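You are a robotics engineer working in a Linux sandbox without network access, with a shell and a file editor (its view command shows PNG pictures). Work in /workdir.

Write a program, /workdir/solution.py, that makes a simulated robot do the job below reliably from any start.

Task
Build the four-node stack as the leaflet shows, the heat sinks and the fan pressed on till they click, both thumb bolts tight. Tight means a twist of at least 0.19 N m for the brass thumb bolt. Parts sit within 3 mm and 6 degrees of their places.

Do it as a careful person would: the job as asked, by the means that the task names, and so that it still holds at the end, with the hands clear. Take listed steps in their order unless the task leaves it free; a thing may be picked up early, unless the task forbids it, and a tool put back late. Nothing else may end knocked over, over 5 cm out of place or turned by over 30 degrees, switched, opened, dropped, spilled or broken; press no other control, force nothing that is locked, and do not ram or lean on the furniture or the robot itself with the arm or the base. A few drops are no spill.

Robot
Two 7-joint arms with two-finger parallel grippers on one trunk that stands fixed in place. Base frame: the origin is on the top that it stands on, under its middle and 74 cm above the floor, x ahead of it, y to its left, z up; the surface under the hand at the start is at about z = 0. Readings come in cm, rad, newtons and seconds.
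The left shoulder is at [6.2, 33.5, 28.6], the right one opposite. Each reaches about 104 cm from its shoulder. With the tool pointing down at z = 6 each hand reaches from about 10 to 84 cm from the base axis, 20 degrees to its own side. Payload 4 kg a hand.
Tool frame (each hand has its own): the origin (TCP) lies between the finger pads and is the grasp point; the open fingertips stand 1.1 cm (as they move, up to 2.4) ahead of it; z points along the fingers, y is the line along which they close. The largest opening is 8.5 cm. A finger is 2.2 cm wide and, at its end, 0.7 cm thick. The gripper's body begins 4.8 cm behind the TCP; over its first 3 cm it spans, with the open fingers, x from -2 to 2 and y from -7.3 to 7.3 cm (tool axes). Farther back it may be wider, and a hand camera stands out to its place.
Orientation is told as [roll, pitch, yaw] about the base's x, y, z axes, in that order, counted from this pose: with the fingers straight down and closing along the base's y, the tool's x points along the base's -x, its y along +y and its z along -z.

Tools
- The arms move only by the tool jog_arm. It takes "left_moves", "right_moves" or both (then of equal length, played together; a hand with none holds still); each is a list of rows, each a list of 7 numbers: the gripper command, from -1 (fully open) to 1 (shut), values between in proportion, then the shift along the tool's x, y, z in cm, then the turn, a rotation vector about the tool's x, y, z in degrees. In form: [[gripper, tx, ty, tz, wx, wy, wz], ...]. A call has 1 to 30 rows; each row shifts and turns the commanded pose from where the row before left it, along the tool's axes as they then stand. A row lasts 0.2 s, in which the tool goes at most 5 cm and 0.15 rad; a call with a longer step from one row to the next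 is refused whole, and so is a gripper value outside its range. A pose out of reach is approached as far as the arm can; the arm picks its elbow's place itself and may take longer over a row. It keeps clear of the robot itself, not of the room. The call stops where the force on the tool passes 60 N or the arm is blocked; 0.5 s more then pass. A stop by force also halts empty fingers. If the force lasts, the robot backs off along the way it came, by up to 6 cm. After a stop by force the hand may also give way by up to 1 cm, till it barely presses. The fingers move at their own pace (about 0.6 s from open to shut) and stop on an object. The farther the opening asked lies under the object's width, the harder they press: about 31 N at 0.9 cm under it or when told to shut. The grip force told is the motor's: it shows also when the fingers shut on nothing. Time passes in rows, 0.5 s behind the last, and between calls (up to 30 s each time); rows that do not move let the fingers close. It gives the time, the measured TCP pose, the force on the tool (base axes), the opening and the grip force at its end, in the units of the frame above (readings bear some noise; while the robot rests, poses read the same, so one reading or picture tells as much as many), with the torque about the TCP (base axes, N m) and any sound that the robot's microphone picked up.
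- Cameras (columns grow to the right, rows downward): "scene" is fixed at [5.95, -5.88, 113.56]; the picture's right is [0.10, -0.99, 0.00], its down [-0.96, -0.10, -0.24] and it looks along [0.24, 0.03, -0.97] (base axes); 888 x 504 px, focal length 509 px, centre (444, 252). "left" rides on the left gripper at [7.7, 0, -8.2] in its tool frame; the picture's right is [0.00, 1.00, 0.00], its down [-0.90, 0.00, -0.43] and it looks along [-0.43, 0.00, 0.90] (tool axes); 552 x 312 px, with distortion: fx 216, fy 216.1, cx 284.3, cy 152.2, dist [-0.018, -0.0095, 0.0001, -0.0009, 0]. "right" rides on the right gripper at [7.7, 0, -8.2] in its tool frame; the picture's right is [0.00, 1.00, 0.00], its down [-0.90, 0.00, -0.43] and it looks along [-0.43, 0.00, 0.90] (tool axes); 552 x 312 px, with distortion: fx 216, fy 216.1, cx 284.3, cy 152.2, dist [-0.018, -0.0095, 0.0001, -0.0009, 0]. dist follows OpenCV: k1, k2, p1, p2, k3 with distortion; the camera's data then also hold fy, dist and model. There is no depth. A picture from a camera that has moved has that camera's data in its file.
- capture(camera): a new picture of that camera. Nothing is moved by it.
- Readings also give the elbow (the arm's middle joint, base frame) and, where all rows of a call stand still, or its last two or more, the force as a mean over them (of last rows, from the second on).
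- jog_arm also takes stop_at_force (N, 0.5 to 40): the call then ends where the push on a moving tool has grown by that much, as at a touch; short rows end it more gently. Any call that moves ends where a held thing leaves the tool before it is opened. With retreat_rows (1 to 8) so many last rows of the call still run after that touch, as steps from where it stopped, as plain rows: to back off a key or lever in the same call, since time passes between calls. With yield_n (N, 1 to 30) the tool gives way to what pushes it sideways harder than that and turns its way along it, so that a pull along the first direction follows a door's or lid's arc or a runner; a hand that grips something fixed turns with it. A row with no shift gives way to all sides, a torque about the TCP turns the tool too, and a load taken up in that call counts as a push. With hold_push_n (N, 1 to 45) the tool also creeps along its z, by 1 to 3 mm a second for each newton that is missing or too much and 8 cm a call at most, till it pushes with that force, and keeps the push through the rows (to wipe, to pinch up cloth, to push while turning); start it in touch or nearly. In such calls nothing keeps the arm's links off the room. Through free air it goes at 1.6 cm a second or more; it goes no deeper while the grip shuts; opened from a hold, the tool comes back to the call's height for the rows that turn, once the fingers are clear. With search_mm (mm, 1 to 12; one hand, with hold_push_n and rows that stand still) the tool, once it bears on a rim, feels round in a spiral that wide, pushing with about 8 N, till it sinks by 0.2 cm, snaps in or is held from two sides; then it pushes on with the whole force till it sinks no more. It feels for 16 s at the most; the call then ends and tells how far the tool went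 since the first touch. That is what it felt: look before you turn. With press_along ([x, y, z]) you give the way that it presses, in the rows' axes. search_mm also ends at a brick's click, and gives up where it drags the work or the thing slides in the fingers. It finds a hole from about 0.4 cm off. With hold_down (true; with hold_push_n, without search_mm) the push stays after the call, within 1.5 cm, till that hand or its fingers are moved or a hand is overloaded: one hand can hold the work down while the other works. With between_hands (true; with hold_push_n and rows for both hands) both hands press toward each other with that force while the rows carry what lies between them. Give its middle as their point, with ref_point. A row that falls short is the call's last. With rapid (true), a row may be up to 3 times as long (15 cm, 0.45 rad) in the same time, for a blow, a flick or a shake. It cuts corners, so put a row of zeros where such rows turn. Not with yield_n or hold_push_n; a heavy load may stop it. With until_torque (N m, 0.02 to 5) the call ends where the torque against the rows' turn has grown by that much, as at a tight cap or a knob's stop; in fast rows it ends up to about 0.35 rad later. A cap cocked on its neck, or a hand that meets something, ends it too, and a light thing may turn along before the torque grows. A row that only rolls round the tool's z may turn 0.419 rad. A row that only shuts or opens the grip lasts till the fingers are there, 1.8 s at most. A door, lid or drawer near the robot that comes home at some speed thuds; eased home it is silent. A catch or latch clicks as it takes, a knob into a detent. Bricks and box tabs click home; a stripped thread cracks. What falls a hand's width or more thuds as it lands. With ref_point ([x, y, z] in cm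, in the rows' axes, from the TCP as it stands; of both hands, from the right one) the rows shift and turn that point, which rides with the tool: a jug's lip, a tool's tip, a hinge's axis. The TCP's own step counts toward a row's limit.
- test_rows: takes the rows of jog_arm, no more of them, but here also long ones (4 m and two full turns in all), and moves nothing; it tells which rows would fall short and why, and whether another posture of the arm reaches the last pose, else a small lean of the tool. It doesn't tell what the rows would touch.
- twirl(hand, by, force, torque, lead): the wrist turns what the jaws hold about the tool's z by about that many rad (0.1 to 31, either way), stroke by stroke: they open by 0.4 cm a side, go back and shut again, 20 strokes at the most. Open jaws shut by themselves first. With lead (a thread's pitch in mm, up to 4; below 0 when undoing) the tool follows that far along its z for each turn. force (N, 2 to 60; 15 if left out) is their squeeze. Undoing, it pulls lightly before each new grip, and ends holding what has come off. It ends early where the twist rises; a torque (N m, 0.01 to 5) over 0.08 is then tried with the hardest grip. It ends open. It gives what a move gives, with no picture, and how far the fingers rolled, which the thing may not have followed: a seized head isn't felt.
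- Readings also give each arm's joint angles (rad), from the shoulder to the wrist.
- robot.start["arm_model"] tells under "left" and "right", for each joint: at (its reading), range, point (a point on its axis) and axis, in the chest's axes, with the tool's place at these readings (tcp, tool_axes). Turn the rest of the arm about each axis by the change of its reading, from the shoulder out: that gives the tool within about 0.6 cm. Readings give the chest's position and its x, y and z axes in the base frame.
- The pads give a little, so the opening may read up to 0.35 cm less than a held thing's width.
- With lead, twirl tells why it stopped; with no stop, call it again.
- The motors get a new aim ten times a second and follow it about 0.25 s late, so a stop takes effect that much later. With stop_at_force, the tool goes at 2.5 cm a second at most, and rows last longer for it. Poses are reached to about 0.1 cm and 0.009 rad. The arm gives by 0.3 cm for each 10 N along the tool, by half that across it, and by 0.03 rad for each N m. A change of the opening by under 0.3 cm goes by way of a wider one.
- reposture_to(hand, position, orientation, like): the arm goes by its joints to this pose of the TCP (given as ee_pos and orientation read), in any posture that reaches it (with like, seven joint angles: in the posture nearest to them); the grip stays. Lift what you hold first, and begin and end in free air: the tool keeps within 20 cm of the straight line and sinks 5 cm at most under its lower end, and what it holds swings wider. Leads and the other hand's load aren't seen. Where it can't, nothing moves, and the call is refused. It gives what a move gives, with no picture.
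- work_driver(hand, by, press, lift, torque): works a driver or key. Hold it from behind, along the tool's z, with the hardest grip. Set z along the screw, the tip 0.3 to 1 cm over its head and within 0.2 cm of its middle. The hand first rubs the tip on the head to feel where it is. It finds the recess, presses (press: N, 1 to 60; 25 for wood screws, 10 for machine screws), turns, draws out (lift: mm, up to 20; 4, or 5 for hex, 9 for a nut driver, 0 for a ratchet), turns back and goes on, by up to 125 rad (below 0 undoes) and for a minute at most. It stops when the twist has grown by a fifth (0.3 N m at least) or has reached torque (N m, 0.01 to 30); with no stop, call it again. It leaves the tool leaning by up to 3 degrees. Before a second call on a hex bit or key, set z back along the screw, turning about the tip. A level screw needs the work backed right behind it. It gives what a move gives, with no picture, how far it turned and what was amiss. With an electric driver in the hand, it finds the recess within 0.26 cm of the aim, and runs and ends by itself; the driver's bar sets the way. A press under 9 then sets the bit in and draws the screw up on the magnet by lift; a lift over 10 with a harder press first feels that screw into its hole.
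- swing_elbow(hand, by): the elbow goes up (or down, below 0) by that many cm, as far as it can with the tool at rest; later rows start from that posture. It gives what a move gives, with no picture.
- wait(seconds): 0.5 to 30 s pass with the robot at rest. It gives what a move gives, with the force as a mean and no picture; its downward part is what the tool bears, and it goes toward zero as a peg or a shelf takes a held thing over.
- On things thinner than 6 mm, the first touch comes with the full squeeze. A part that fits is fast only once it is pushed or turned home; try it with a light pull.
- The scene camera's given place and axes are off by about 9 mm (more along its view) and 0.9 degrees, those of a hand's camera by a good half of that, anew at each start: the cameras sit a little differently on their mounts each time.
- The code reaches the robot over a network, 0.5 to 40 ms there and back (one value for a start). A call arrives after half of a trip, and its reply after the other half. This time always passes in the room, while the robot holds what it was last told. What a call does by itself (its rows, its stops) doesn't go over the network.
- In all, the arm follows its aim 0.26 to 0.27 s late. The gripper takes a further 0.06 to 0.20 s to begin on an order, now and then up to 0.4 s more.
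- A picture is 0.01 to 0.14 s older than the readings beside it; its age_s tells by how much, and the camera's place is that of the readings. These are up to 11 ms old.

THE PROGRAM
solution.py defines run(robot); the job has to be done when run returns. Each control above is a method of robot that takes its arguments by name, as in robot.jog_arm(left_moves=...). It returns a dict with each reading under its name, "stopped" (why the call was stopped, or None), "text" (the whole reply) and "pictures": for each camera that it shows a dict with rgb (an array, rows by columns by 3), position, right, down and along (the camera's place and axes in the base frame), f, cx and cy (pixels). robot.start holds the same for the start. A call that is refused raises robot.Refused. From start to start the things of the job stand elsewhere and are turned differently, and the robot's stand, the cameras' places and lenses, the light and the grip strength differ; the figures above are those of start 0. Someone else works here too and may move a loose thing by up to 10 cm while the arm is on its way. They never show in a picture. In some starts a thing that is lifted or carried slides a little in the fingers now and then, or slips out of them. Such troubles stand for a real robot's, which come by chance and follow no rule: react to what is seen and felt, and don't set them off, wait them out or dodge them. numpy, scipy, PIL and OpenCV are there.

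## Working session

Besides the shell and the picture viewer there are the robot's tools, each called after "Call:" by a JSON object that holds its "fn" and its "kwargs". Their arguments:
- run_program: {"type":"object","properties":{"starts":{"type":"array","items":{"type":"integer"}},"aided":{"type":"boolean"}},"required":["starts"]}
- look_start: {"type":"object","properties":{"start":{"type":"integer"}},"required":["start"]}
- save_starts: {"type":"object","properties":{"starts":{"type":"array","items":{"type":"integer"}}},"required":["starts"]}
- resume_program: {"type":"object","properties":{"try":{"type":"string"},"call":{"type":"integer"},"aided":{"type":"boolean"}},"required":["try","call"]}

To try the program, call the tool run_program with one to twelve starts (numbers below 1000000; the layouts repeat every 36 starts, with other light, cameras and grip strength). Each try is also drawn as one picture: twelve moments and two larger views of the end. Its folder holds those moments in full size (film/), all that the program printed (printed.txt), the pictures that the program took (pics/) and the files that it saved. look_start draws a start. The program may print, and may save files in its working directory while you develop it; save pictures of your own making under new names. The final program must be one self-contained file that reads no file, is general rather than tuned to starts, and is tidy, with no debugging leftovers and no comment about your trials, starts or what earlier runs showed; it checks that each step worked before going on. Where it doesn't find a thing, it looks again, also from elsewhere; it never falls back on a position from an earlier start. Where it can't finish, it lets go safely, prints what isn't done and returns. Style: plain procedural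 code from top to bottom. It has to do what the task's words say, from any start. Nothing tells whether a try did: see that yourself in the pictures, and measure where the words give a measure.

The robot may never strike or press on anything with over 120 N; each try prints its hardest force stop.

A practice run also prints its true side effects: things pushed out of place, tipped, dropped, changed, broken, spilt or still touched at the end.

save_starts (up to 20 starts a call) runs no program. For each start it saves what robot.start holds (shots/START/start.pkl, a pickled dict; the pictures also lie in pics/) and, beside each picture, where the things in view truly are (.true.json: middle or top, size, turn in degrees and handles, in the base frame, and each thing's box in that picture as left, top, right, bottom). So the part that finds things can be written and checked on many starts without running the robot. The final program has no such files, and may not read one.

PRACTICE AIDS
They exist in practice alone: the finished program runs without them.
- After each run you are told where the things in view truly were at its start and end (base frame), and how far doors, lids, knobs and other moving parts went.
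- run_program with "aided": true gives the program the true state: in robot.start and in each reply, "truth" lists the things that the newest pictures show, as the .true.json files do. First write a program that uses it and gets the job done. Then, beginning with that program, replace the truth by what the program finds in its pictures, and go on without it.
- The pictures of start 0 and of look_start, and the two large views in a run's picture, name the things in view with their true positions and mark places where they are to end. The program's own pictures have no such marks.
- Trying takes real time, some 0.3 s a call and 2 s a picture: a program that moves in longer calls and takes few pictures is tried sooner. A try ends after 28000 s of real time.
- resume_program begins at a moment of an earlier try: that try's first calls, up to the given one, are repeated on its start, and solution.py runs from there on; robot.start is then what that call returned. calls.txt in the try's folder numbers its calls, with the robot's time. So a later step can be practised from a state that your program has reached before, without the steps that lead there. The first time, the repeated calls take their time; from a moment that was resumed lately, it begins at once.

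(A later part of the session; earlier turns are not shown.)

```bash
cd /workdir && ls && wc -l src/*.py && cat src/00_head.py src/10_geometry.py src/20_models.py
```

```text
dev
pics
runs
shots
solution.py
src
start0
viz
    21 src/00_head.py
   146 src/10_geometry.py
   154 src/20_models.py
   302 src/30_arm.py
   157 src/40_camera.py
    43 src/45_calibrate.py
   285 src/50_find.py
   253 src/55_search.py
   284 src/60_plan.py
   257 src/70_handle.py
   118 src/80_job.py
  2020 total
"""Builds the four-node stack: per deck a board, a drive and a heat sink, then roof, fan and bolts.

Lengths are in cm and poses are 4 x 4 matrices in the base frame. A part's own frame has x to
its right, y to its back and its origin in the middle of its underside.
"""
import cv2
import numpy as np
from scipy.optimize import least_squares
from scipy.sparse.csgraph import dijkstra
from scipy.spatial.transform import Rotation

HANDS = ("left", "right")
TOOL_DOWN = np.diag([-1.0, 1.0, -1.0])

STATE = {}    # the robot, its latest reply and where the walls are
ARMS = {}     # per hand: kinematics, commanded pose, opening, camera mount and load
MODELS = {}   # per kind of thing: its shape and what it looks like
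THINGS = []   # everything that has been found on the bench
STACK = []    # the base and the parts seated on it so far
MISSES = []   # the tool poses of grasps and pushes that came to nothing
RANDOM = np.random.default_rng(0)


# ---------------------------------------------------------------- geometry

def turns(axis, angles):
    """Rotation matrices about the x (0), y (1) or z (2) axis."""
    angles = np.asarray(angles, float)
    i, j = (axis + 1) % 3, (axis + 2) % 3
    matrix = np.zeros(angles.shape + (3, 3))
    matrix[..., axis, axis] = 1
    matrix[..., i, i] = matrix[..., j, j] = np.cos(angles)
    matrix[..., j, i] = np.sin(angles)
    matrix[..., i, j] = -np.sin(angles)
    return matrix


def pose_of(position, rotation):
    pose = np.eye(4)
    pose[:3, :3] = rotation
    pose[:3, 3] = position
    return pose


def shift(x, y, z):
    return pose_of([x, y, z], np.eye(3))


def turn(axis, degrees):
    return pose_of([0, 0, 0], turns(axis, np.radians(degrees)))


def nudge(step):
    """The pose for a shift and a rotation vector."""
    return pose_of(step[:3], Rotation.from_rotvec(step[3:]).as_matrix())


def inverse(pose):
    return np.linalg.inv(pose)


def apply(pose, points):
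    return np.asarray(points, float) @ pose[:3, :3].T + pose[:3, 3]


def unit(vectors):
    return vectors / np.maximum(np.linalg.norm(vectors, axis=-1, keepdims=True), 1e-9)


def step_between(first, second):
    """Shift and rotation vector from one pose to another, in the axes of the first."""
    change = inverse(first) @ second
    return np.r_[change[:3, 3], Rotation.from_matrix(change[:3, :3]).as_rotvec()]


def distance(first, second):
    return np.linalg.norm(first[:3, 3] - second[:3, 3])


def alike(poses, pose, apart, degrees):
    """Which of the poses lie within a distance and an angle of another."""
    poses = np.reshape(poses, (-1, 4, 4))
    near = np.linalg.norm(poses[:, :3, 3] - pose[:3, 3], axis=1) < apart
    return near & ((poses[:, :3, :3] * pose[:3, :3]).sum(axis=(1, 2)) >= 1 + 2 * np.cos(np.radians(degrees)))


def solids_of(boxes, pose=np.eye(4), radius=0.0):
    """Boxes (low corner, high corner) as solids: rows of centre, axes, half sizes and rounding."""
    boxes = np.array(boxes, float)
    solids = np.zeros((len(boxes), 16))
    solids[:, :3] = apply(pose, (boxes[:, :3] + boxes[:, 3:6]) / 2)
    solids[:, 3:12] = pose[:3, :3].ravel()
    solids[:, 12:15] = (boxes[:, 3:6] - boxes[:, :3]) / 2
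    solids[:, 15] = radius
    return solids


def axes_of(solids):
    return solids[..., 3:12].reshape(solids.shape[:-1] + (3, 3))


def placed(solids, poses):
    """One copy of the solids for each pose."""
    poses = np.reshape(poses, (-1, 4, 4))
    copies = np.repeat(solids[None], len(poses), axis=0)
    copies[..., :3] = solids[:, :3] @ poses[:, :3, :3].transpose(0, 2, 1) + poses[:, None, :3, 3]
    copies[..., 3:12] = (poses[:, None, :3, :3] @ axes_of(solids)).reshape(len(poses), len(solids), 9)
    return copies


def extents(solids):
    return np.einsum("...ij,...j->...i", abs(axes_of(solids)), solids[..., 12:15]) + solids[..., 15:]


def gaps(first, second):
    """Lower bound of the gap within each pair of solids, by separating axes."""
    back = axes_of(first).transpose(0, 2, 1)
    rotation = back @ axes_of(second)
    size = abs(rotation)
    offset = np.einsum("nij,nj->ni", back, second[:, :3] - first[:, :3])
    a, b = first[:, 12:15], second[:, 12:15]
    faces_a = abs(offset) - a - np.einsum("nij,nj->ni", size, b)
    faces_b = abs(np.einsum("ni,nij->nj", offset, rotation)) - b - np.einsum("ni,nij->nj", a, size)
    p, q = [1, 2, 0], [2, 0, 1]
    across = abs(offset[:, q, None] * rotation[:, p] - offset[:, p, None] * rotation[:, q])
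    across -= a[:, p, None] * size[:, q] + a[:, q, None] * size[:, p]
    across -= b[:, None, p] * size[:, :, q] + b[:, None, q] * size[:, :, p]
    across = np.where(size < 0.999, across / np.sqrt(np.maximum(1 - size ** 2, 1e-3)), -99)
    gap = np.maximum(np.maximum(faces_a, faces_b).max(axis=1), across.max(axis=(1, 2)))
    return gap - first[:, 15] - second[:, 15]


def clearance(groups, obstacles, enough=3.0):
    """For each group of solids, its smallest gap to the obstacles, up to `enough`."""
    result = np.full(len(groups), float(enough))
    if not len(groups) or not len(obstacles):
        return result
    reach, size = extents(groups) + enough, extents(obstacles)
    low, high = groups[..., :3] - reach, groups[..., :3] + reach
    near = ((obstacles[:, :3] + size > low.min(axis=(0, 1))) & (obstacles[:, :3] - size < high.max(axis=(0, 1))))
    obstacles, size = obstacles[near.all(axis=1)], size[near.all(axis=1)]
    for first in range(0, len(groups), 100):
        part = slice(first, first + 100)
        close = True
        for axis in range(3):
            close = close & (high[part, :, None, axis] > obstacles[:, axis] - size[:, axis])
            close = close & (low[part, :, None, axis] < obstacles[:, axis] + size[:, axis])
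        group, solid, obstacle = np.nonzero(close)
        np.minimum.at(result, first + group, gaps(groups[first + group, solid], obstacles[obstacle]))
    return result


def ray_depths(origins, directions, solids):
    """Where each ray enters each solid, in lengths of its direction; infinite if it misses."""
    axes = axes_of(solids)
    enter, leave = -np.inf, np.inf
    for k in range(3):
        start = np.reshape(origins, (-1, 3)) @ axes[:, :, k].T - (solids[:, :3] * axes[:, :, k]).sum(axis=1)
        rate = directions @ axes[:, :, k].T + 1e-12
        half = (solids[:, 12 + k] + solids[:, 15] - 0.004) / abs(rate)
        enter, leave = np.maximum(enter, -start / rate - half), np.minimum(leave, -start / rate + half)
    return np.where((leave > enter) & (leave > 0), enter, np.inf)


def hidden(points, eyes, solids):
    """Whether a solid stands between each point and the eye."""
    return (ray_depths(points, eyes - points, solids) < 1).any(axis=1)


# ---------------------------------------------------------------- what the things look like

# Per paint: hue and its tolerance in degrees, least and most saturation.
HUES = {"blue": (220, 25, 0.25, 1.2), "green": (125, 45, 0.2, 1.2), "yellow": (48, 11, 0.38, 1.2),
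        "red": (3, 14, 0.5, 1.2), "pink": (350, 18, 0.2, 0.62), "wood": (34, 11, 0.3, 0.8),
        "brass": (40, 13, 0.58, 1.2)}
PAINTS = (*HUES, "black", "white", "grey", "print", "metal", "label", "air")
DECKS = ("blue deck", "green deck", "yellow deck", "red deck")
ORDER = [kind for deck in DECKS for kind in (deck, "board", "drive", "heat sink")] + ["roof", "fan", "bolt", "bolt"]
BOLT_HOLES = ((-5.25, 4.45), (5.25, -4.45))
RACK_SLOTS = (-6, -2, 2, 6)
BASE_HEIGHT, DECK_HEIGHT = 1.4, 2.8
ROD_LENGTH, KNOB_BOTTOM, KNOB_TOP, KNOB_WIDTH = 12.8, 13.25, 14.5, 2.4
HOLDER_FLOOR, THREAD_LENGTH, THREAD_PITCH = 0.5, 0.5, 0.1


def block(x, y, length, width, bottom, top, paint="air"):
    return [[x - length / 2, y - width / 2, bottom, x + length / 2, y + width / 2, top, PAINTS.index(paint)]]


def carve(blocks):
    """The boxes that remain when each block of air is cut out of the blocks listed before it."""
    boxes = []
    for new in np.array(blocks, float):
        if PAINTS[int(new[6])] != "air":
            boxes.append(new)
            continue
        whole, boxes = boxes, []
        for box in whole:
            if (np.minimum(box[3:6], new[3:6]) - np.maximum(box[:3], new[:3]) < 1e-6).any():
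                boxes.append(box)
                continue
            for side in range(6):
                if (new[side] - box[side]) * (1 if side < 3 else -1) > 1e-6:
                    boxes.append(box.copy())
                    boxes[-1][(side + 3) % 6] = box[side] = new[side]
    return np.array(boxes)


def paint_at(boxes, points):
    """The paint of the last box that holds each point; -1 outside of all."""
    inside = ((points[:, None] > boxes[:, :3]) & (points[:, None] < boxes[:, 3:6])).all(axis=2)
    return np.where(inside.any(axis=1), boxes[::-1, 6][inside[:, ::-1].argmax(axis=1)], -1)


def spaced(low, high, spacing):
    count = max(round((high - low) / spacing), 1)
    return low + (np.arange(count) + 0.49) * (high - low) / count


def box_edges(boxes, spacing):
    """Points and directions on the outer edges of the boxes and on the borders between their paints."""
    edges = []
    for box in boxes:
        for along, a, b in ((0, 1, 2), (1, 2, 0), (2, 0, 1)):
            places = spaced(box[along], box[along + 3], spacing)
            for side_a, side_b in ((a, b), (a + 3, b), (a, b + 3), (a + 3, b + 3)):
                points = np.zeros((len(places), 7))
                points[:, along], points[:, a], points[:, b], points[:, 3 + along] = places, box[side_a], box[side_b], 1
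                around = np.array([paint_at(boxes, points[:, :3] + 0.02 * (i * np.eye(3)[a] + j * np.eye(3)[b]))
                                   for i in (-1, 1) for j in (-1, 1)])
                filled = (around >= 0).sum(axis=0)
                mixed = ((around >= 0) & (around != around.max(axis=0))).any(axis=0)
                edges.append(points[((filled == 1) | (mixed & (filled < 4))) & (box[along + 3] - box[along] > 0.45)])
    return np.vstack(edges)


def box_faces(boxes, spacing):
    """Points just outside the faces of the boxes, each with its paint."""
    faces = []
    for box in boxes[boxes[:, 6] <= PAINTS.index("print")]:
        for side in range(6):
            lines = [spaced(box[k], box[k + 3], spacing) for k in range(3)]
            lines[side % 3] = [box[side] + (0.02 if side > 2 else -0.02)]
            points = np.array(np.meshgrid(*lines, box[6])).reshape(4, -1).T
            if np.delete(box[3:6] - box[:3], side % 3).min() > 0.35:
                faces.append(points[paint_at(boxes, points[:, :3]) < 0])
    return np.vstack(faces)


def ring(x, y, z, radius):
    angles = spaced(0, 2 * np.pi, min(0.3 / radius, 0.8))
    return np.array([[x + radius * np.cos(a), y + radius * np.sin(a), z, -np.sin(a), np.cos(a), 0, 0] for a in angles])


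def outline(radius, bottom, top):
    """The two sides of an upright cylinder, which depend on where it is seen from."""
    return np.array([[0, 0, z, 0, 0, 1, side] for z in spaced(bottom, top, 0.35) for side in (-radius, radius)])


def add_model(kind, blocks, period, curves=(), square=True):
    """Registers a kind of thing; it looks the same every `period` degrees about its upright axis."""
    boxes = carve(blocks)
    bounds = np.r_[boxes[:, :3].min(axis=0), boxes[:, 3:6].max(axis=0)]
    spacing = 0.12 * np.sqrt((bounds[3:5] - bounds[:2]).max())
    edges = list(curves) + [box_edges(boxes, spacing)] * square
    MODELS[kind] = {"solids": solids_of(boxes), "hull": solids_of([bounds]), "period": period,
                    "edges": RANDOM.permutation(np.vstack(edges)),
                    "faces": RANDOM.permutation(box_faces(boxes, 2 * spacing))}


def corner_posts(height, paint):
    posts = [block(side * x, y, 1.5, 1.5, 0.3, height, paint) for x, y in BOLT_HOLES for side in (-1, 1)]
    return sum(posts + [block(x, y, 0.9, 0.9, 0.3, height) for x, y in BOLT_HOLES], [])


def corner_pins(height, paint):
    return block(-5.25, -4.45, 0.8, 0.8, height, height + 0.6, paint) + block(5.25, 4.45, 0.5, 0.5, height, height + 0.6, paint)


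def build_part_models():
    add_model("base", block(0, 0, 14, 12.8, 0, BASE_HEIGHT, "grey") + corner_pins(BASE_HEIGHT, "grey"), 360,
              [ring(x, y, BASE_HEIGHT, 0.33) for x, y in BOLT_HOLES])
    for kind in DECKS:
        paint = kind.split()[0]
        blocks = block(0, 0, 12, 10.4, 0, 0.3, paint) + corner_posts(DECK_HEIGHT, paint) + corner_pins(DECK_HEIGHT, paint)
        blocks += block(0, 3.9, 7.8, 1.8, 0.3, 1.2, paint) + block(0, 3.9, 7.15, 1.25, 0.3, 1.2)
        add_model(kind, sum((block(x, -1.7, 0.8, 3.2, 0, 0.3) for x in (-2.4, -0.8, 0.8)), blocks), 360)
    blocks = block(0, 0, 8.5, 5.6, 0, 0.16, "green") + block(-0.95, 2.4, 4.9, 0.5, 0.16, 0.4, "label")
    blocks += block(-1.2, 0, 3.34, 2.74, 0.16, 0.58, "label") + block(-1.2, 0, 2.92, 2.32, 0.16, 0.58)
    for part in ((-1.2, 0, 2.4, 1.8, 0.16, 0.34), (3.4, -1.82, 1.9, 1.46, 0.16, 1.66), (3.4, -0.03, 1.9, 1.45, 0.16, 1.66),
                 (3.4, 1.86, 1.9, 1.58, 0.16, 1.51), (-2.8, -2.45, 0.78, 0.63, 0.16, 0.42), (-1.2, -2.45, 0.78, 0.63, 0.16, 0.42)):
        blocks += block(*part, "metal")
    add_model("board", blocks, 360, [ring(x, y, 0.16, 0.17) for x in (-3.85, 1.95) for y in (-2.4, 2.4)])
    blocks = block(0, 0, 7, 1.1, 0, 2.2, "metal") + block(0, 0, 4.4, 1.1, 0.6, 1.62, "black")
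    add_model("drive", blocks, 180)
    add_model("heat sink", block(0, 0, 2.8, 2.2, 0, 1.3, "black"), 180)
    fins = MODELS["heat sink"]["edges"]
    fins[:, :2] *= 1 - fins[:, 2:3] * [0.015, 0.045]
    blocks = block(0, 0, 12, 10.4, 0, 0.3, "white") + corner_posts(1.0, "white") + block(0, 0, 5.68, 5.68, 0.3, 1.1, "white")
    add_model("roof", blocks + block(0, 0, 5.15, 5.15, 0.3, 1.1) + block(0, 0, 4.2, 4.2, 0, 0.3), 360)
    add_model("fan", block(0, 0, 5, 5, 0, 2, "black"), 90, [ring(0, 0, 2, 0.97)])
    blocks = block(0, 0, 0.36, 0.36, 0, KNOB_BOTTOM, "metal") + block(0, 0, 1.68, 1.68, KNOB_BOTTOM, KNOB_TOP, "brass")
    add_model("bolt", blocks, 30, [ring(0, 0, KNOB_TOP, 1.22), ring(0, 0, KNOB_BOTTOM, 1.22),
                                   outline(1.22, KNOB_BOTTOM, KNOB_TOP), outline(0.27, 0, ROD_LENGTH)], square=False)
    MODELS["bolt"]["hull"] = solids_of(block(0, 0, 0.6, 0.6, 0, KNOB_BOTTOM) + block(0, 0, 2.4, 2.4, KNOB_BOTTOM, KNOB_TOP))
    for kind, half, y, z, paint in (("base", 1.6, -5.7, BASE_HEIGHT, "print"), ("roof", 1.6, -4.25, 0.3, "print"),
                                    ("drive", 3.2, 0, 2.2, "grey")):
        stripe = [[x, y, z + 0.02, PAINTS.index(paint)] for x in np.linspace(-half, half, 12)]
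        MODELS[kind]["faces"] = np.vstack([stripe, MODELS[kind]["faces"]])
    label = np.linalg.norm(MODELS["fan"]["faces"][:, :3] - [0, 0, 2], axis=1) < 0.95
    MODELS["fan"]["faces"][label, 3] = PAINTS.index("white")


def build_fixture_models():
    ridges = [block(0, y, 16, 1.2, 0.6, 1.6, "pink") for y in (-8.8, -3.4, 3.4, 8.8)]
    add_model("mat", sum(ridges, block(0, 0, 16, 21.5, 0, 0.6, "pink")), 180)
    slots = [block(0, y, 7.25, 1.35, 0.5, 1.3) for y in RACK_SLOTS]
    add_model("rack", sum(slots, block(0, 0, 8.8, 15.6, 0, 1.3, "wood")), 180)
    add_model("holder", block(0, 0, 9, 3.6, 0, 4.45, "grey"), 180)
    add_model("leaflet", block(0.1, 0, 0.2, 42, 0, 30, "print"), 360)
    add_model("clutter", block(0, 0, 3, 3, 0, 4, "grey"), 90)
```

```bash
cd /workdir && cat src/30_arm.py src/40_camera.py
```

```text
# ---------------------------------------------------------------- the arms

def call(name, **arguments):
    """Runs a control of the robot and keeps its readings."""
    STATE["reply"] = getattr(STATE["robot"], name)(**arguments)
    return STATE["reply"]


def reading(hand, name):
    return np.array(STATE["reply"][f"{hand}_{name}"], float)


def tool_pose(hand):
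    rotation = Rotation.from_euler("xyz", reading(hand, "orientation")).as_matrix()
    return pose_of(reading(hand, "ee_pos"), rotation @ TOOL_DOWN)


def other(hand):
    return HANDS[hand == "left"]


def learn_arm(hand):
    """Turns the given arm model back to its zero posture, in which the arm points straight up."""
    start = STATE["robot"].start
    model = start["arm_model"][hand]
    points, axes = np.array(model["point"] + [model["tcp"]]), unit(np.array(model["axis"]))
    tool = np.array(model["tool_axes"]).T
    for i in range(6, -1, -1):
        back = Rotation.from_rotvec(-axes[i] * model["at"][i]).as_matrix()
        points[i + 1:] = points[i] + (points[i + 1:] - points[i]) @ back.T
        axes[i + 1:] = axes[i + 1:] @ back.T
        tool = back @ tool
    ARMS[hand] = {"points": points + start["chest position"], "signs": np.sign(axes.sum(axis=1)),
                  "tool": np.round(tool), "limits": np.array(model["range"])[:, 1], "aim": tool_pose(hand),
                  "grip": -1.0, "load": None, "mount": np.eye(4), "offsets": []}


def link_poses(hand, joints):
    """Poses of the seven links and of the tool, for each row of joint angles."""
    arm = ARMS[hand]
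    angles = np.reshape(joints, (-1, 7)) * arm["signs"]
    poses = np.tile(np.eye(4), (len(angles), 8, 1, 1))
    rotation, position = np.eye(3), arm["points"][0]
    for i in range(7):
        rotation = rotation @ turns(1 if i % 2 else 2, angles[:, i])
        poses[:, i, :3, :3], poses[:, i, :3, 3] = rotation, position
        position = position + rotation @ (arm["points"][i + 1] - arm["points"][i])
    poses[:, 7, :3, :3], poses[:, 7, :3, 3] = rotation @ arm["tool"], position
    return poses


def solve_joints(hand, poses, swing):
    """Joint angles for each tool pose with the third joint at `swing`, and whether they are usable."""
    arm = ARMS[hand]
    points, poses = arm["points"], np.reshape(poses, (-1, 4, 4))
    upper, fore = points[3, 2] - points[1, 2], points[5, 2] - points[3, 2]
    out, back = points[2, 1] - points[0, 1], points[5, 1] - points[2, 1]
    wrist = poses[:, :3, 3] - poses[:, :3, 2] * (points[7, 2] - points[5, 2]) - [*points[0, :2], points[1, 2]]
    third = np.full(len(poses), float(swing))
    a, b = 2 * upper * fore, 2 * out * fore * np.sin(swing)
    rest = (wrist ** 2).sum(axis=1) - upper ** 2 - fore ** 2 - out ** 2 - back ** 2 - 2 * out * back * np.cos(swing)
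    fourth = np.arctan2(b, a) + np.arccos(np.clip(rest / np.hypot(a, b), -1, 1))
    local = np.c_[fore * np.sin(fourth), back + 0 * fourth, fore * np.cos(fourth)] @ turns(2, swing).T + [0, out, upper]
    ahead = np.sqrt(np.maximum(wrist[:, 0] ** 2 + wrist[:, 1] ** 2 - local[:, 1] ** 2, 0))
    first = np.arctan2(wrist[:, 1], wrist[:, 0]) - np.arctan2(local[:, 1], ahead)
    second = np.arctan2(ahead, wrist[:, 2]) - np.arctan2(local[:, 0], local[:, 2])
    forearm = turns(2, first) @ turns(1, second) @ turns(2, third) @ turns(1, fourth)
    bend = forearm.transpose(0, 2, 1) @ poses[:, :3, :3] @ arm["tool"].T
    side = np.where(abs(np.arctan2(bend[:, 1, 2], bend[:, 0, 2])) < 2.3, 1, -1)
    joints = np.c_[first, second, third, fourth, np.arctan2(side * bend[:, 1, 2], side * bend[:, 0, 2]),
                   side * np.arccos(np.clip(bend[:, 2, 2], -1, 1)),
                   np.arctan2(side * bend[:, 2, 1], -side * bend[:, 2, 0])] * arm["signs"]
    usable = (abs(joints) < arm["limits"] - [0.3, 0.2, 0.2, 0.05, 0.2, 0.06, 0.15]).all(axis=1)
    return joints, usable & (fourth > 0.35) & (ahead > 8) & (abs(joints[:, 5]) > 0.2)


def finger_reach(opening):
    """How far the fingertips stand ahead of the TCP at this opening."""
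    return np.sqrt(5.75 ** 2 - (opening / 2 - 0.55) ** 2) - 3.32


def finger_solids(narrow, wide):
    """The room that the two fingers take between two openings, in the tool frame."""
    tip = max(finger_reach(narrow), finger_reach(wide))
    boxes = [[-1.1, narrow / 2, tip - 1.4, 1.1, wide / 2 + 0.8, tip],
             [-1.1, narrow / 2, tip - 3.7, 1.1, wide / 2 + 1.05, tip - 1.4]]
    return np.vstack([solids_of(boxes), solids_of(boxes, turn(2, 180))])


def hand_solids(opening):
    """The gripper without its fingers, with cameras and wrist, in the tool frame."""
    tip, side = finger_reach(opening), opening / 2
    wide = max(side + 3.1, 6.7)
    links = [[-2, side - 0.1, tip - 5.4, 2, side + 1.6, tip - 3.6], [-1.4, side, tip - 5.9, 1.4, side + 3.1, tip - 4.4]]
    body = [[-2, -4, -10.3, 2, 4, -4.8], [-2, -wide, -9.3, 2, wide, -5.2], [-2, -side - 4, -5.5, 2, side + 4, tip - 5.9],
            [-5.8, -2, -12, -3, 2, -8.3], [6.4, -2.1, -11.5, 10, 2.1, -8.0], [3, -1, -12.6, 7, 1, -10.2],
            [3, -4.6, -17, 7.7, 4.6, -13.6]]
    return np.vstack([solids_of(links), solids_of(links, turn(2, 180)), solids_of(body),
                      solids_of([[0, 0, -31, 0, 0, -12.5]], radius=3.9)])


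def link_solids(poses):
    """Upper arm, elbow, forearm and wrist as capsules, for each set of link poses."""
    capsules = ((2, [0, 0, -3, 0, 0, 21], 5.5), (3, [0, -3, 0, 0, 3, 0], 4.8),
                (4, [0, 0, -21, 0, 0, 6], 4.8), (5, [0, -2.5, 0, 0, 2.5, 0], 3.9))
    return np.hstack([placed(solids_of([box], radius=radius), poses[:, link]) for link, box, radius in capsules])


def robot_solids(hand, with_other=True):
    """What this arm has to avoid of the robot: the columns, the mast and the other arm."""
    solids = [solids_of([[-10, -4.5, 0, 5, 4.5, 13]]), solids_of([[-9, 0, 0, -1, 0, 100]], radius=2.5)]
    for arm in ARMS.values():
        x, y, top = *arm["points"][0, :2], arm["points"][1, 2]
        solids += [solids_of([[x, y, 0, x, y, top]], radius=4.8), solids_of([[x, y, top - 4, x, y, top]], radius=7)]
    if with_other:
        poses = link_poses(other(hand), reading(other(hand), "joint angles"))
        tool = np.vstack([hand_solids(8.5), finger_solids(0, 8.5)])
        solids += [link_solids(poses)[0], placed(tool, poses[:, 7])[0]]
    solids = np.vstack(solids)
    solids[:, 15] += 1.0
    return solids


def wall_solids():
    return solids_of([[-60, STATE["side wall"] - 30, -9, 120, STATE["side wall"], 150],
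                      [STATE["back wall"], -150, -9, STATE["back wall"] + 30, 150, 150]])


def thing_solids(things, shape="hull"):
    return np.vstack([np.zeros((0, 16))] + [placed(MODELS[t["kind"]][shape], t["pose"])[0] for t in things])


def standing(*apart):
    """The things that no hand holds, apart from those named."""
    apart += tuple(arm["load"] for arm in ARMS.values())
    return [thing for thing in THINGS if not any(thing is one for one in apart)]


def travel_clearance(hand, joints, with_other=True):
    """The free space around the arm, its hand and its load, for each row of joint angles."""
    load, opening = ARMS[hand]["load"], float(reading(hand, "opening"))
    tool = [hand_solids(opening), finger_solids(opening, opening)]
    if load:
        tool.append(placed(MODELS[load["kind"]]["hull"], load["in hand"])[0])
    poses = link_poses(hand, joints)
    links = link_solids(poses)
    links[..., 15] += 0.5
    room = np.vstack([wall_solids(), solids_of([[-9, -150, -9, 120, 150, 0]]), thing_solids(standing()),
                      robot_solids(hand, with_other)])
    return clearance(np.hstack([links, placed(np.vstack(tool), poses[:, 7])]), room)


def postures(hand, *lines):
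    """For lists of tool poses, postures that reach all of a line with the links clear, and which exist."""
    room = np.vstack([wall_solids(), robot_solids(hand, False),
                      thing_solids([thing for thing in THINGS if "leaflet" in thing["kind"]])])
    lines = np.reshape(lines, (len(lines), -1, 4, 4))
    best, found = np.zeros(lines.shape[:2] + (7,)), np.zeros(lines.shape[1], bool)
    for swing in (0, 0.3, -0.3, 0.6, -0.6):
        wanted = np.flatnonzero(~found)
        joints, usable = map(np.array, zip(*[solve_joints(hand, poses[wanted], swing) for poses in lines]))
        good = usable.all(axis=0) & (abs(joints - joints[0]).max(axis=(0, 2)) < 0.9)
        for row in joints:
            good[good] = clearance(link_solids(link_poses(hand, row[good])), room) > 1.2
        best[:, wanted[good]] = joints[:, good]
        found[wanted[good]] = True
    return best, found


def sweep(hand, start, end):
    """Postures along a move by the joints, about 2 cm apart at the hand."""
    ends = link_poses(hand, [start, end])[:, 7]
    count = 3 + int(distance(*ends) / 2 + abs(end - start).max() * 7)
    return np.linspace(start, end, count)


def find_route(hand, start, goal, spare, margin):
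    """The shortest chain of joint moves, through raised and `spare` random postures, that keeps a margin; or None."""
    ends = link_poses(hand, [start, goal])[:, 7]
    nodes = [start, goal]
    for joints, pose in zip((start, goal), ends):
        raised = [shift(0, 0, rise) @ pose for rise in (3, 7, 12, 18, 26)]
        raised += [pose @ shift(0, 0, -back) for back in (6, 14)]
        for _ in range(spare):
            away = shift(*RANDOM.uniform([-18, -18, 0], [12, 18, 28]))
            raised.append(away @ pose @ nudge(np.r_[0, 0, 0, RANDOM.normal(0, [0.2, 0.2, 0.7])]))
        found, usable = solve_joints(hand, raised, joints[2] * ARMS[hand]["signs"][2])
        nodes += list(found[usable])
    nodes += [np.r_[node[:6], roll] for node in nodes[:16] for roll in (start[6], goal[6])]
    nodes = np.array(nodes)
    free = travel_clearance(hand, nodes)
    keep = np.r_[True, True, free[2:] > min(1.5, free[:2].min())]
    nodes, free = nodes[keep], np.minimum(free[keep] - 0.25, margin)
    change = abs(nodes[:, None] - nodes)
    cost = change.max(axis=2) + 0.3 * change[..., :6].sum(axis=2) + 0.3
    checked = set()
    for _ in range(60 + 10 * spare):
        before = dijkstra(cost, indices=0, return_predecessors=True)[1]
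        if before[1] < 0:
            break
        route = [1]
        while route[0]:
            route.insert(0, before[route[0]])
        for a, b in zip(route, route[1:]):
            if (a, b) not in checked:
                checked.add((a, b))
                path = sweep(hand, nodes[a], nodes[b])
                steps = np.arange(len(path))
                needed = np.minimum(np.minimum(free[a] + 0.1 * steps, free[b] + 0.1 * steps[::-1]), margin)
                if (travel_clearance(hand, path) < needed).any():
                    cost[a, b] = cost[b, a] = np.inf
                    break
        else:
            return nodes[route]
    return None


def reposture(hand, start, end):
    """One move by the joints, in halves where the tool would stray far from a straight line."""
    path = link_poses(hand, sweep(hand, start, end))[:, 7]
    points = path[:, :3, 3]
    bulge = np.linalg.norm(points - np.linspace(points[0], points[-1], len(points)), axis=1).max()
    if bulge > 10 or points[:, 2].min() < points[[0, -1], 2].min() - 3:
        return reposture(hand, start, (start + end) / 2) and reposture(hand, (start + end) / 2, end)
    orientation = Rotation.from_matrix(path[-1, :3, :3] @ TOOL_DOWN).as_euler("xyz")
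    try:
        reply = call("reposture_to", hand=hand, position=points[-1].tolist(), orientation=orientation.tolist(),
                     like=end.tolist())
    except STATE["robot"].Refused:
        return False
    arrived = not reply["stopped"] and distance(tool_pose(hand), path[-1]) < 1
    ARMS[hand]["aim"] = path[-1] if arrived else tool_pose(hand)
    return arrived


def follow_route(hand, goal):
    """Moves the arm to a posture around everything known; tells whether it got there."""
    for spare, margin in ((0, 1.8), (12, 1.8), (12, 0.9), (40, 0.3)):
        start = reading(hand, "joint angles")
        if abs(goal - start).max() < 0.01:
            return True
        route = find_route(hand, start, goal, spare, margin)
        if route is not None and all(reposture(hand, a, b) for a, b in zip(route, route[1:])):
            return True
        if load_lost(hand):
            break
    return False


def parked(hand):
    return tool_pose(hand)[2, 3] > 55


def park(hand):
    """Folds an arm up above its own column, turned away from the work as far as the wall allows."""
    if parked(hand):
        return
    outward = 1 if hand == "left" else -1
    roll = reading(hand, "joint angles")[6]
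    options = np.array([[outward * bearing * ARMS[hand]["signs"][0], -0.25, 0, 1.05, 0, 1.9, last]
                        for last in (roll, 0) for bearing in (0.3, 0, -0.2)])
    follow_route(hand, options[np.argmax(travel_clearance(hand, options))])


def travel(hand, goal):
    park(other(hand))
    return follow_route(hand, goal)


def jog(hand, rows, **options):
    rows = [[ARMS[hand]["grip"], *map(float, row)] for row in rows]
    return call("jog_arm", **{f"{hand}_moves": rows}, **options)


def move_line(hand, goal, pace=2.0, **options):
    """Moves the tool straight to a pose, `pace` cm a row; tells whether it went all the way."""
    arm = ARMS[hand]
    start, step = arm["aim"], step_between(arm["aim"], goal)
    count = int(np.clip(np.ceil(max(np.linalg.norm(step[:3]), 25 * np.linalg.norm(step[3:])) / pace), 1, 30))
    rows = [np.r_[Rotation.from_rotvec(-step[3:] * i / count).apply(step[:3]), np.degrees(step[3:])] / count
            for i in range(count)]
    reply = jog(hand, rows, **options)
    short = bool(reply["stopped"]) or "out of reach" in reply["text"]
    done = step_between(start, tool_pose(hand))[:3] @ step[:3] / max(step[:3] @ step[:3], 1e-9)
    arm["aim"] = start @ nudge(step * np.clip(done, 0, 1)) if short else goal
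    if "now the measured one" in reply["text"]:
        arm["aim"] = tool_pose(hand)
    return not short


def set_opening(hand, opening):
    ARMS[hand]["grip"] = float(np.clip(1 - opening / 4.25, -1, 1))
    jog(hand, np.zeros((1, 6)))
    return float(reading(hand, "opening"))


def load_lost(hand):
    """Whether the fingers have closed past the thing that they should hold."""
    load = ARMS[hand]["load"]
    return bool(load) and reading(hand, "opening") < load["width"] - 0.45


# ---------------------------------------------------------------- pictures

def make_view(hand, picture):
    """A hand camera's picture with its geometry and the pixels that the robot does not cover."""
    given = pose_of(picture["position"], Rotation.from_matrix(
        np.array([picture["right"], picture["down"], picture["along"]]).T).as_matrix())
    offsets = ARMS[hand]["offsets"]
    offsets.append(step_between(given, tool_pose(hand)))
    view = {"hand": hand, "rgb": np.array(picture["rgb"], np.uint8), "given": given,
            "tool": given @ nudge(np.mean(offsets, axis=0)), "opening": float(reading(hand, "opening")),
            "focal": np.array([picture["f"], picture.get("fy", picture["f"])]),
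            "centre": np.array([picture["cx"], picture["cy"]]) - 0.5,
            "lens": np.array(picture.get("dist", np.zeros(5)), float), "robot": robot_solids(hand)}
    return view


def camera_pose(view):
    return view["given"] @ ARMS[view["hand"]]["mount"]


def to_pixels(view, local):
    """Pixels of points given in the camera's frame; far outside the picture for those it can't see."""
    depth = np.maximum(local[..., 2], 1e-3)
    x, y = local[..., 0] / depth, local[..., 1] / depth
    k1, k2, p1, p2, k3 = view["lens"]
    square = np.minimum(x * x + y * y, 2.6)
    scale = 1 + square * (k1 + square * (k2 + square * k3)) + 2 * np.clip(p1 * y + p2 * x, -0.01, 0.01)
    return np.stack([x * scale + p2 * square, y * scale + p1 * square], axis=-1) * view["focal"] + view["centre"]


def project(view, points):
    return to_pixels(view, apply(inverse(camera_pose(view)), points))


def to_rays(view, pixels):
    """Directions of pixels in the camera's frame."""
    flat = ((np.reshape(pixels, (-1, 2)) - view["centre"]) / view["focal"]).reshape(-1, 1, 2)
    return unit(np.c_[cv2.undistortPoints(flat, np.eye(3), view["lens"])[:, 0], np.ones(len(flat))])


def sample(image, pixels, method=cv2.INTER_LINEAR):
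    """The image's values at a table of pixels; zero outside of it."""
    return cv2.remap(image, np.clip(pixels, -9, 9999).astype(np.float32), None, method)


def open_pixels(view):
    """1 where the picture shows the bench and not the gripper, an arm or a leaflet."""
    if "open" not in view:
        height, width = view["rgb"].shape[:2]
        grid = np.dstack(np.meshgrid(np.arange(1, width, 3), np.arange(1, height, 3)))
        camera = camera_pose(view)
        gripper = np.vstack([finger_solids(view["opening"], view["opening"]), hand_solids(view["opening"])[:7]])
        robot = view["robot"].copy()
        robot[:, 15] = np.maximum(robot[:, 15] - 1.8, 0)
        solids = np.vstack([placed(gripper, view["tool"])[0], robot])
        rays = to_rays(view, grid) @ camera[:3, :3].T
        covered = np.isfinite(ray_depths(camera[:3, 3], rays, solids)).any(axis=1)
        for thing in THINGS:
            if "leaflet" in thing["kind"]:
                depth = ray_depths(camera[:3, 3], rays, thing_solids([thing])).min(axis=1)
                covered |= np.isfinite(depth) & (camera[2, 3] + np.minimum(depth, 999) * rays[:, 2] > 2.5)
        mask = cv2.resize((~covered).reshape(grid.shape[:2]).astype(np.uint8), (width, height),
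                          interpolation=cv2.INTER_NEAREST)
        view["open"] = cv2.erode(mask, np.ones((5, 5)), borderType=cv2.BORDER_CONSTANT, borderValue=0)
    return view["open"]


def take_view(hand):
    """Lets the arm settle and takes a picture."""
    call("wait", seconds=0.5)
    view, load = make_view(hand, STATE["robot"].capture(camera=hand)["pictures"][hand]), ARMS[hand]["load"]
    if load:
        load["pose"] = view["tool"] @ load["in hand"]
    return view


def look_at(hand, point, ranges, unlike=(), slant=0.35):
    """Takes a picture of a point from one of the given ranges, from another side than the views named."""
    camera = inverse(nudge(np.mean(ARMS[hand]["offsets"], axis=0)))
    poses, cost = [], []
    for rank, reach in enumerate(ranges):
        spot = apply(camera, unit(np.array([0, -0.2, 1])) * reach)
        for yaw in range(0, 360, 20):
            for pitch, roll in ((0, 0), (18, 0), (-15, 0), (0, 18), (0, -18), (35, 0), (-30, 0), (15, 32), (15, -32)):
                rotation = (turn(2, yaw) @ turn(1, pitch) @ turn(0, roll))[:3, :3] @ TOOL_DOWN
                poses.append(pose_of(point - rotation @ spot, rotation))
                cost.append(0.5 * rank + 0.01 * np.hypot(pitch, roll))
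    poses = np.array(poses)
    joints, found = postures(hand, poses)
    joints, cameras, cost = joints[0, found], poses[found] @ camera, np.array(cost)[found]
    sights = unit(cameras[:, :3, 3] - point)
    cost += 3 * abs(np.arccos(sights[:, 2]) - slant) + 0.6 * abs(joints - reading(hand, "joint angles")).max(axis=1)
    for view in unlike:
        earlier = camera_pose(view)
        cost += 8 * np.maximum(0.55 - np.linalg.norm(sights - unit(earlier[:3, 3] - point), axis=1), 0)
        cost += 1.2 * np.maximum(cameras[:, :3, 0] @ earlier[:3, 0], 0)
    screens = np.vstack([thing_solids(standing()), robot_solids(hand, False)])
    screens = screens[screens[:, 2] + extents(screens)[:, 2] > point[2] + 3]
    for corner in ([2, 0, 1], [-2, 0, 1], [0, 2, 1], [0, -2, 1]):
        cost += hidden(np.tile(point + corner, (len(cost), 1)), cameras[:, :3, 3], screens)
    order = np.argsort(cost)
    for first in range(0, len(order), 40):
        batch = joints[order[first:first + 40]]
        for goal in batch[travel_clearance(hand, batch, False) > 1.8][:2]:
            if travel(hand, goal):
                view, load = take_view(hand), ARMS[hand]["load"]
                view["robot"] = np.vstack([view["robot"], thing_solids([load] if load else [])])
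                return view
            if load_lost(hand):
                return None
    return None


def wall_foot(views, axis, lines, along):
    """Of lines across the bench, listed from the wall inward, the one where the wall's warm colour ends."""
    points = np.zeros((len(lines), len(along), 3))
    points[..., axis], points[..., 1 - axis] = lines[:, None], along
    falls, weights = np.zeros(len(lines) - 8), np.zeros(len(lines) - 8)
    for view in views:
        pixels = project(view, points)
        colour = sample(view["rgb"].astype(np.float32), pixels)
        warmth = (colour[..., 0] - colour[..., 2]) / (colour.sum(axis=2) + 20)
        seen = sample(open_pixels(view), pixels, cv2.INTER_NEAREST) > 0
        seen = seen[:-8] & seen[8:]
        falls += (np.clip(warmth[:-8] - warmth[8:], -0.12, 0.12) * seen).sum(axis=1)
        weights += seen.sum(axis=1)
    fall = np.convolve(falls / (weights + 0.2 * len(along)), np.hanning(11) / 5, "same")
    first = np.argmax(fall > 0.6 * fall.max())
    return lines[4 + first + np.argmax(fall[first:first + 10])]


def find_walls(views):
    """The bench stands in a corner: finds the wall to its right and the one behind it."""
    side = wall_foot(views, 1, np.arange(-115, ARMS["right"]["points"][0, 1] - 5, 0.25), np.arange(10, 65, 0.5))
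    STATE["side wall"] = side
    STATE["back wall"] = wall_foot(views, 0, np.arange(95, 60, -0.25), side + np.arange(1, 18, 0.25))


def survey(spots):
    """Pictures of the given spots of the bench, each from two sides, by the arm that stands better to it."""
    views = []
    for hand in HANDS[::-1]:
        mine = [np.array([x, y, 0.0]) for x, y, hands in spots if hand in hands]
        first = [look_at(hand, spot, (31, 37, 44)) for spot in mine]
        second = [look_at(hand, spot, (31, 37, 44), [view] if view else [])
                  for spot, view in zip(mine[::-1], first[::-1])]
        views += [view for view in first + second if view]
    return views


def bench_spots(scatter=0.0):
    """Spots that cover the work place, each moved at random by up to `scatter`, with the hand that looks at it."""
    spots = ((60, 12, "right"), (40, 14, "right"), (17, 16, "right"), (36, 38, "right"),
             (22, 48, "left"), (18, 68, "left"), (40, 66, "left"), (57, 74, "left"))
    return [(*[x, STATE["side wall"] + y] + RANDOM.uniform(-scatter, scatter, 2), hand) for x, y, hand in spots]
```

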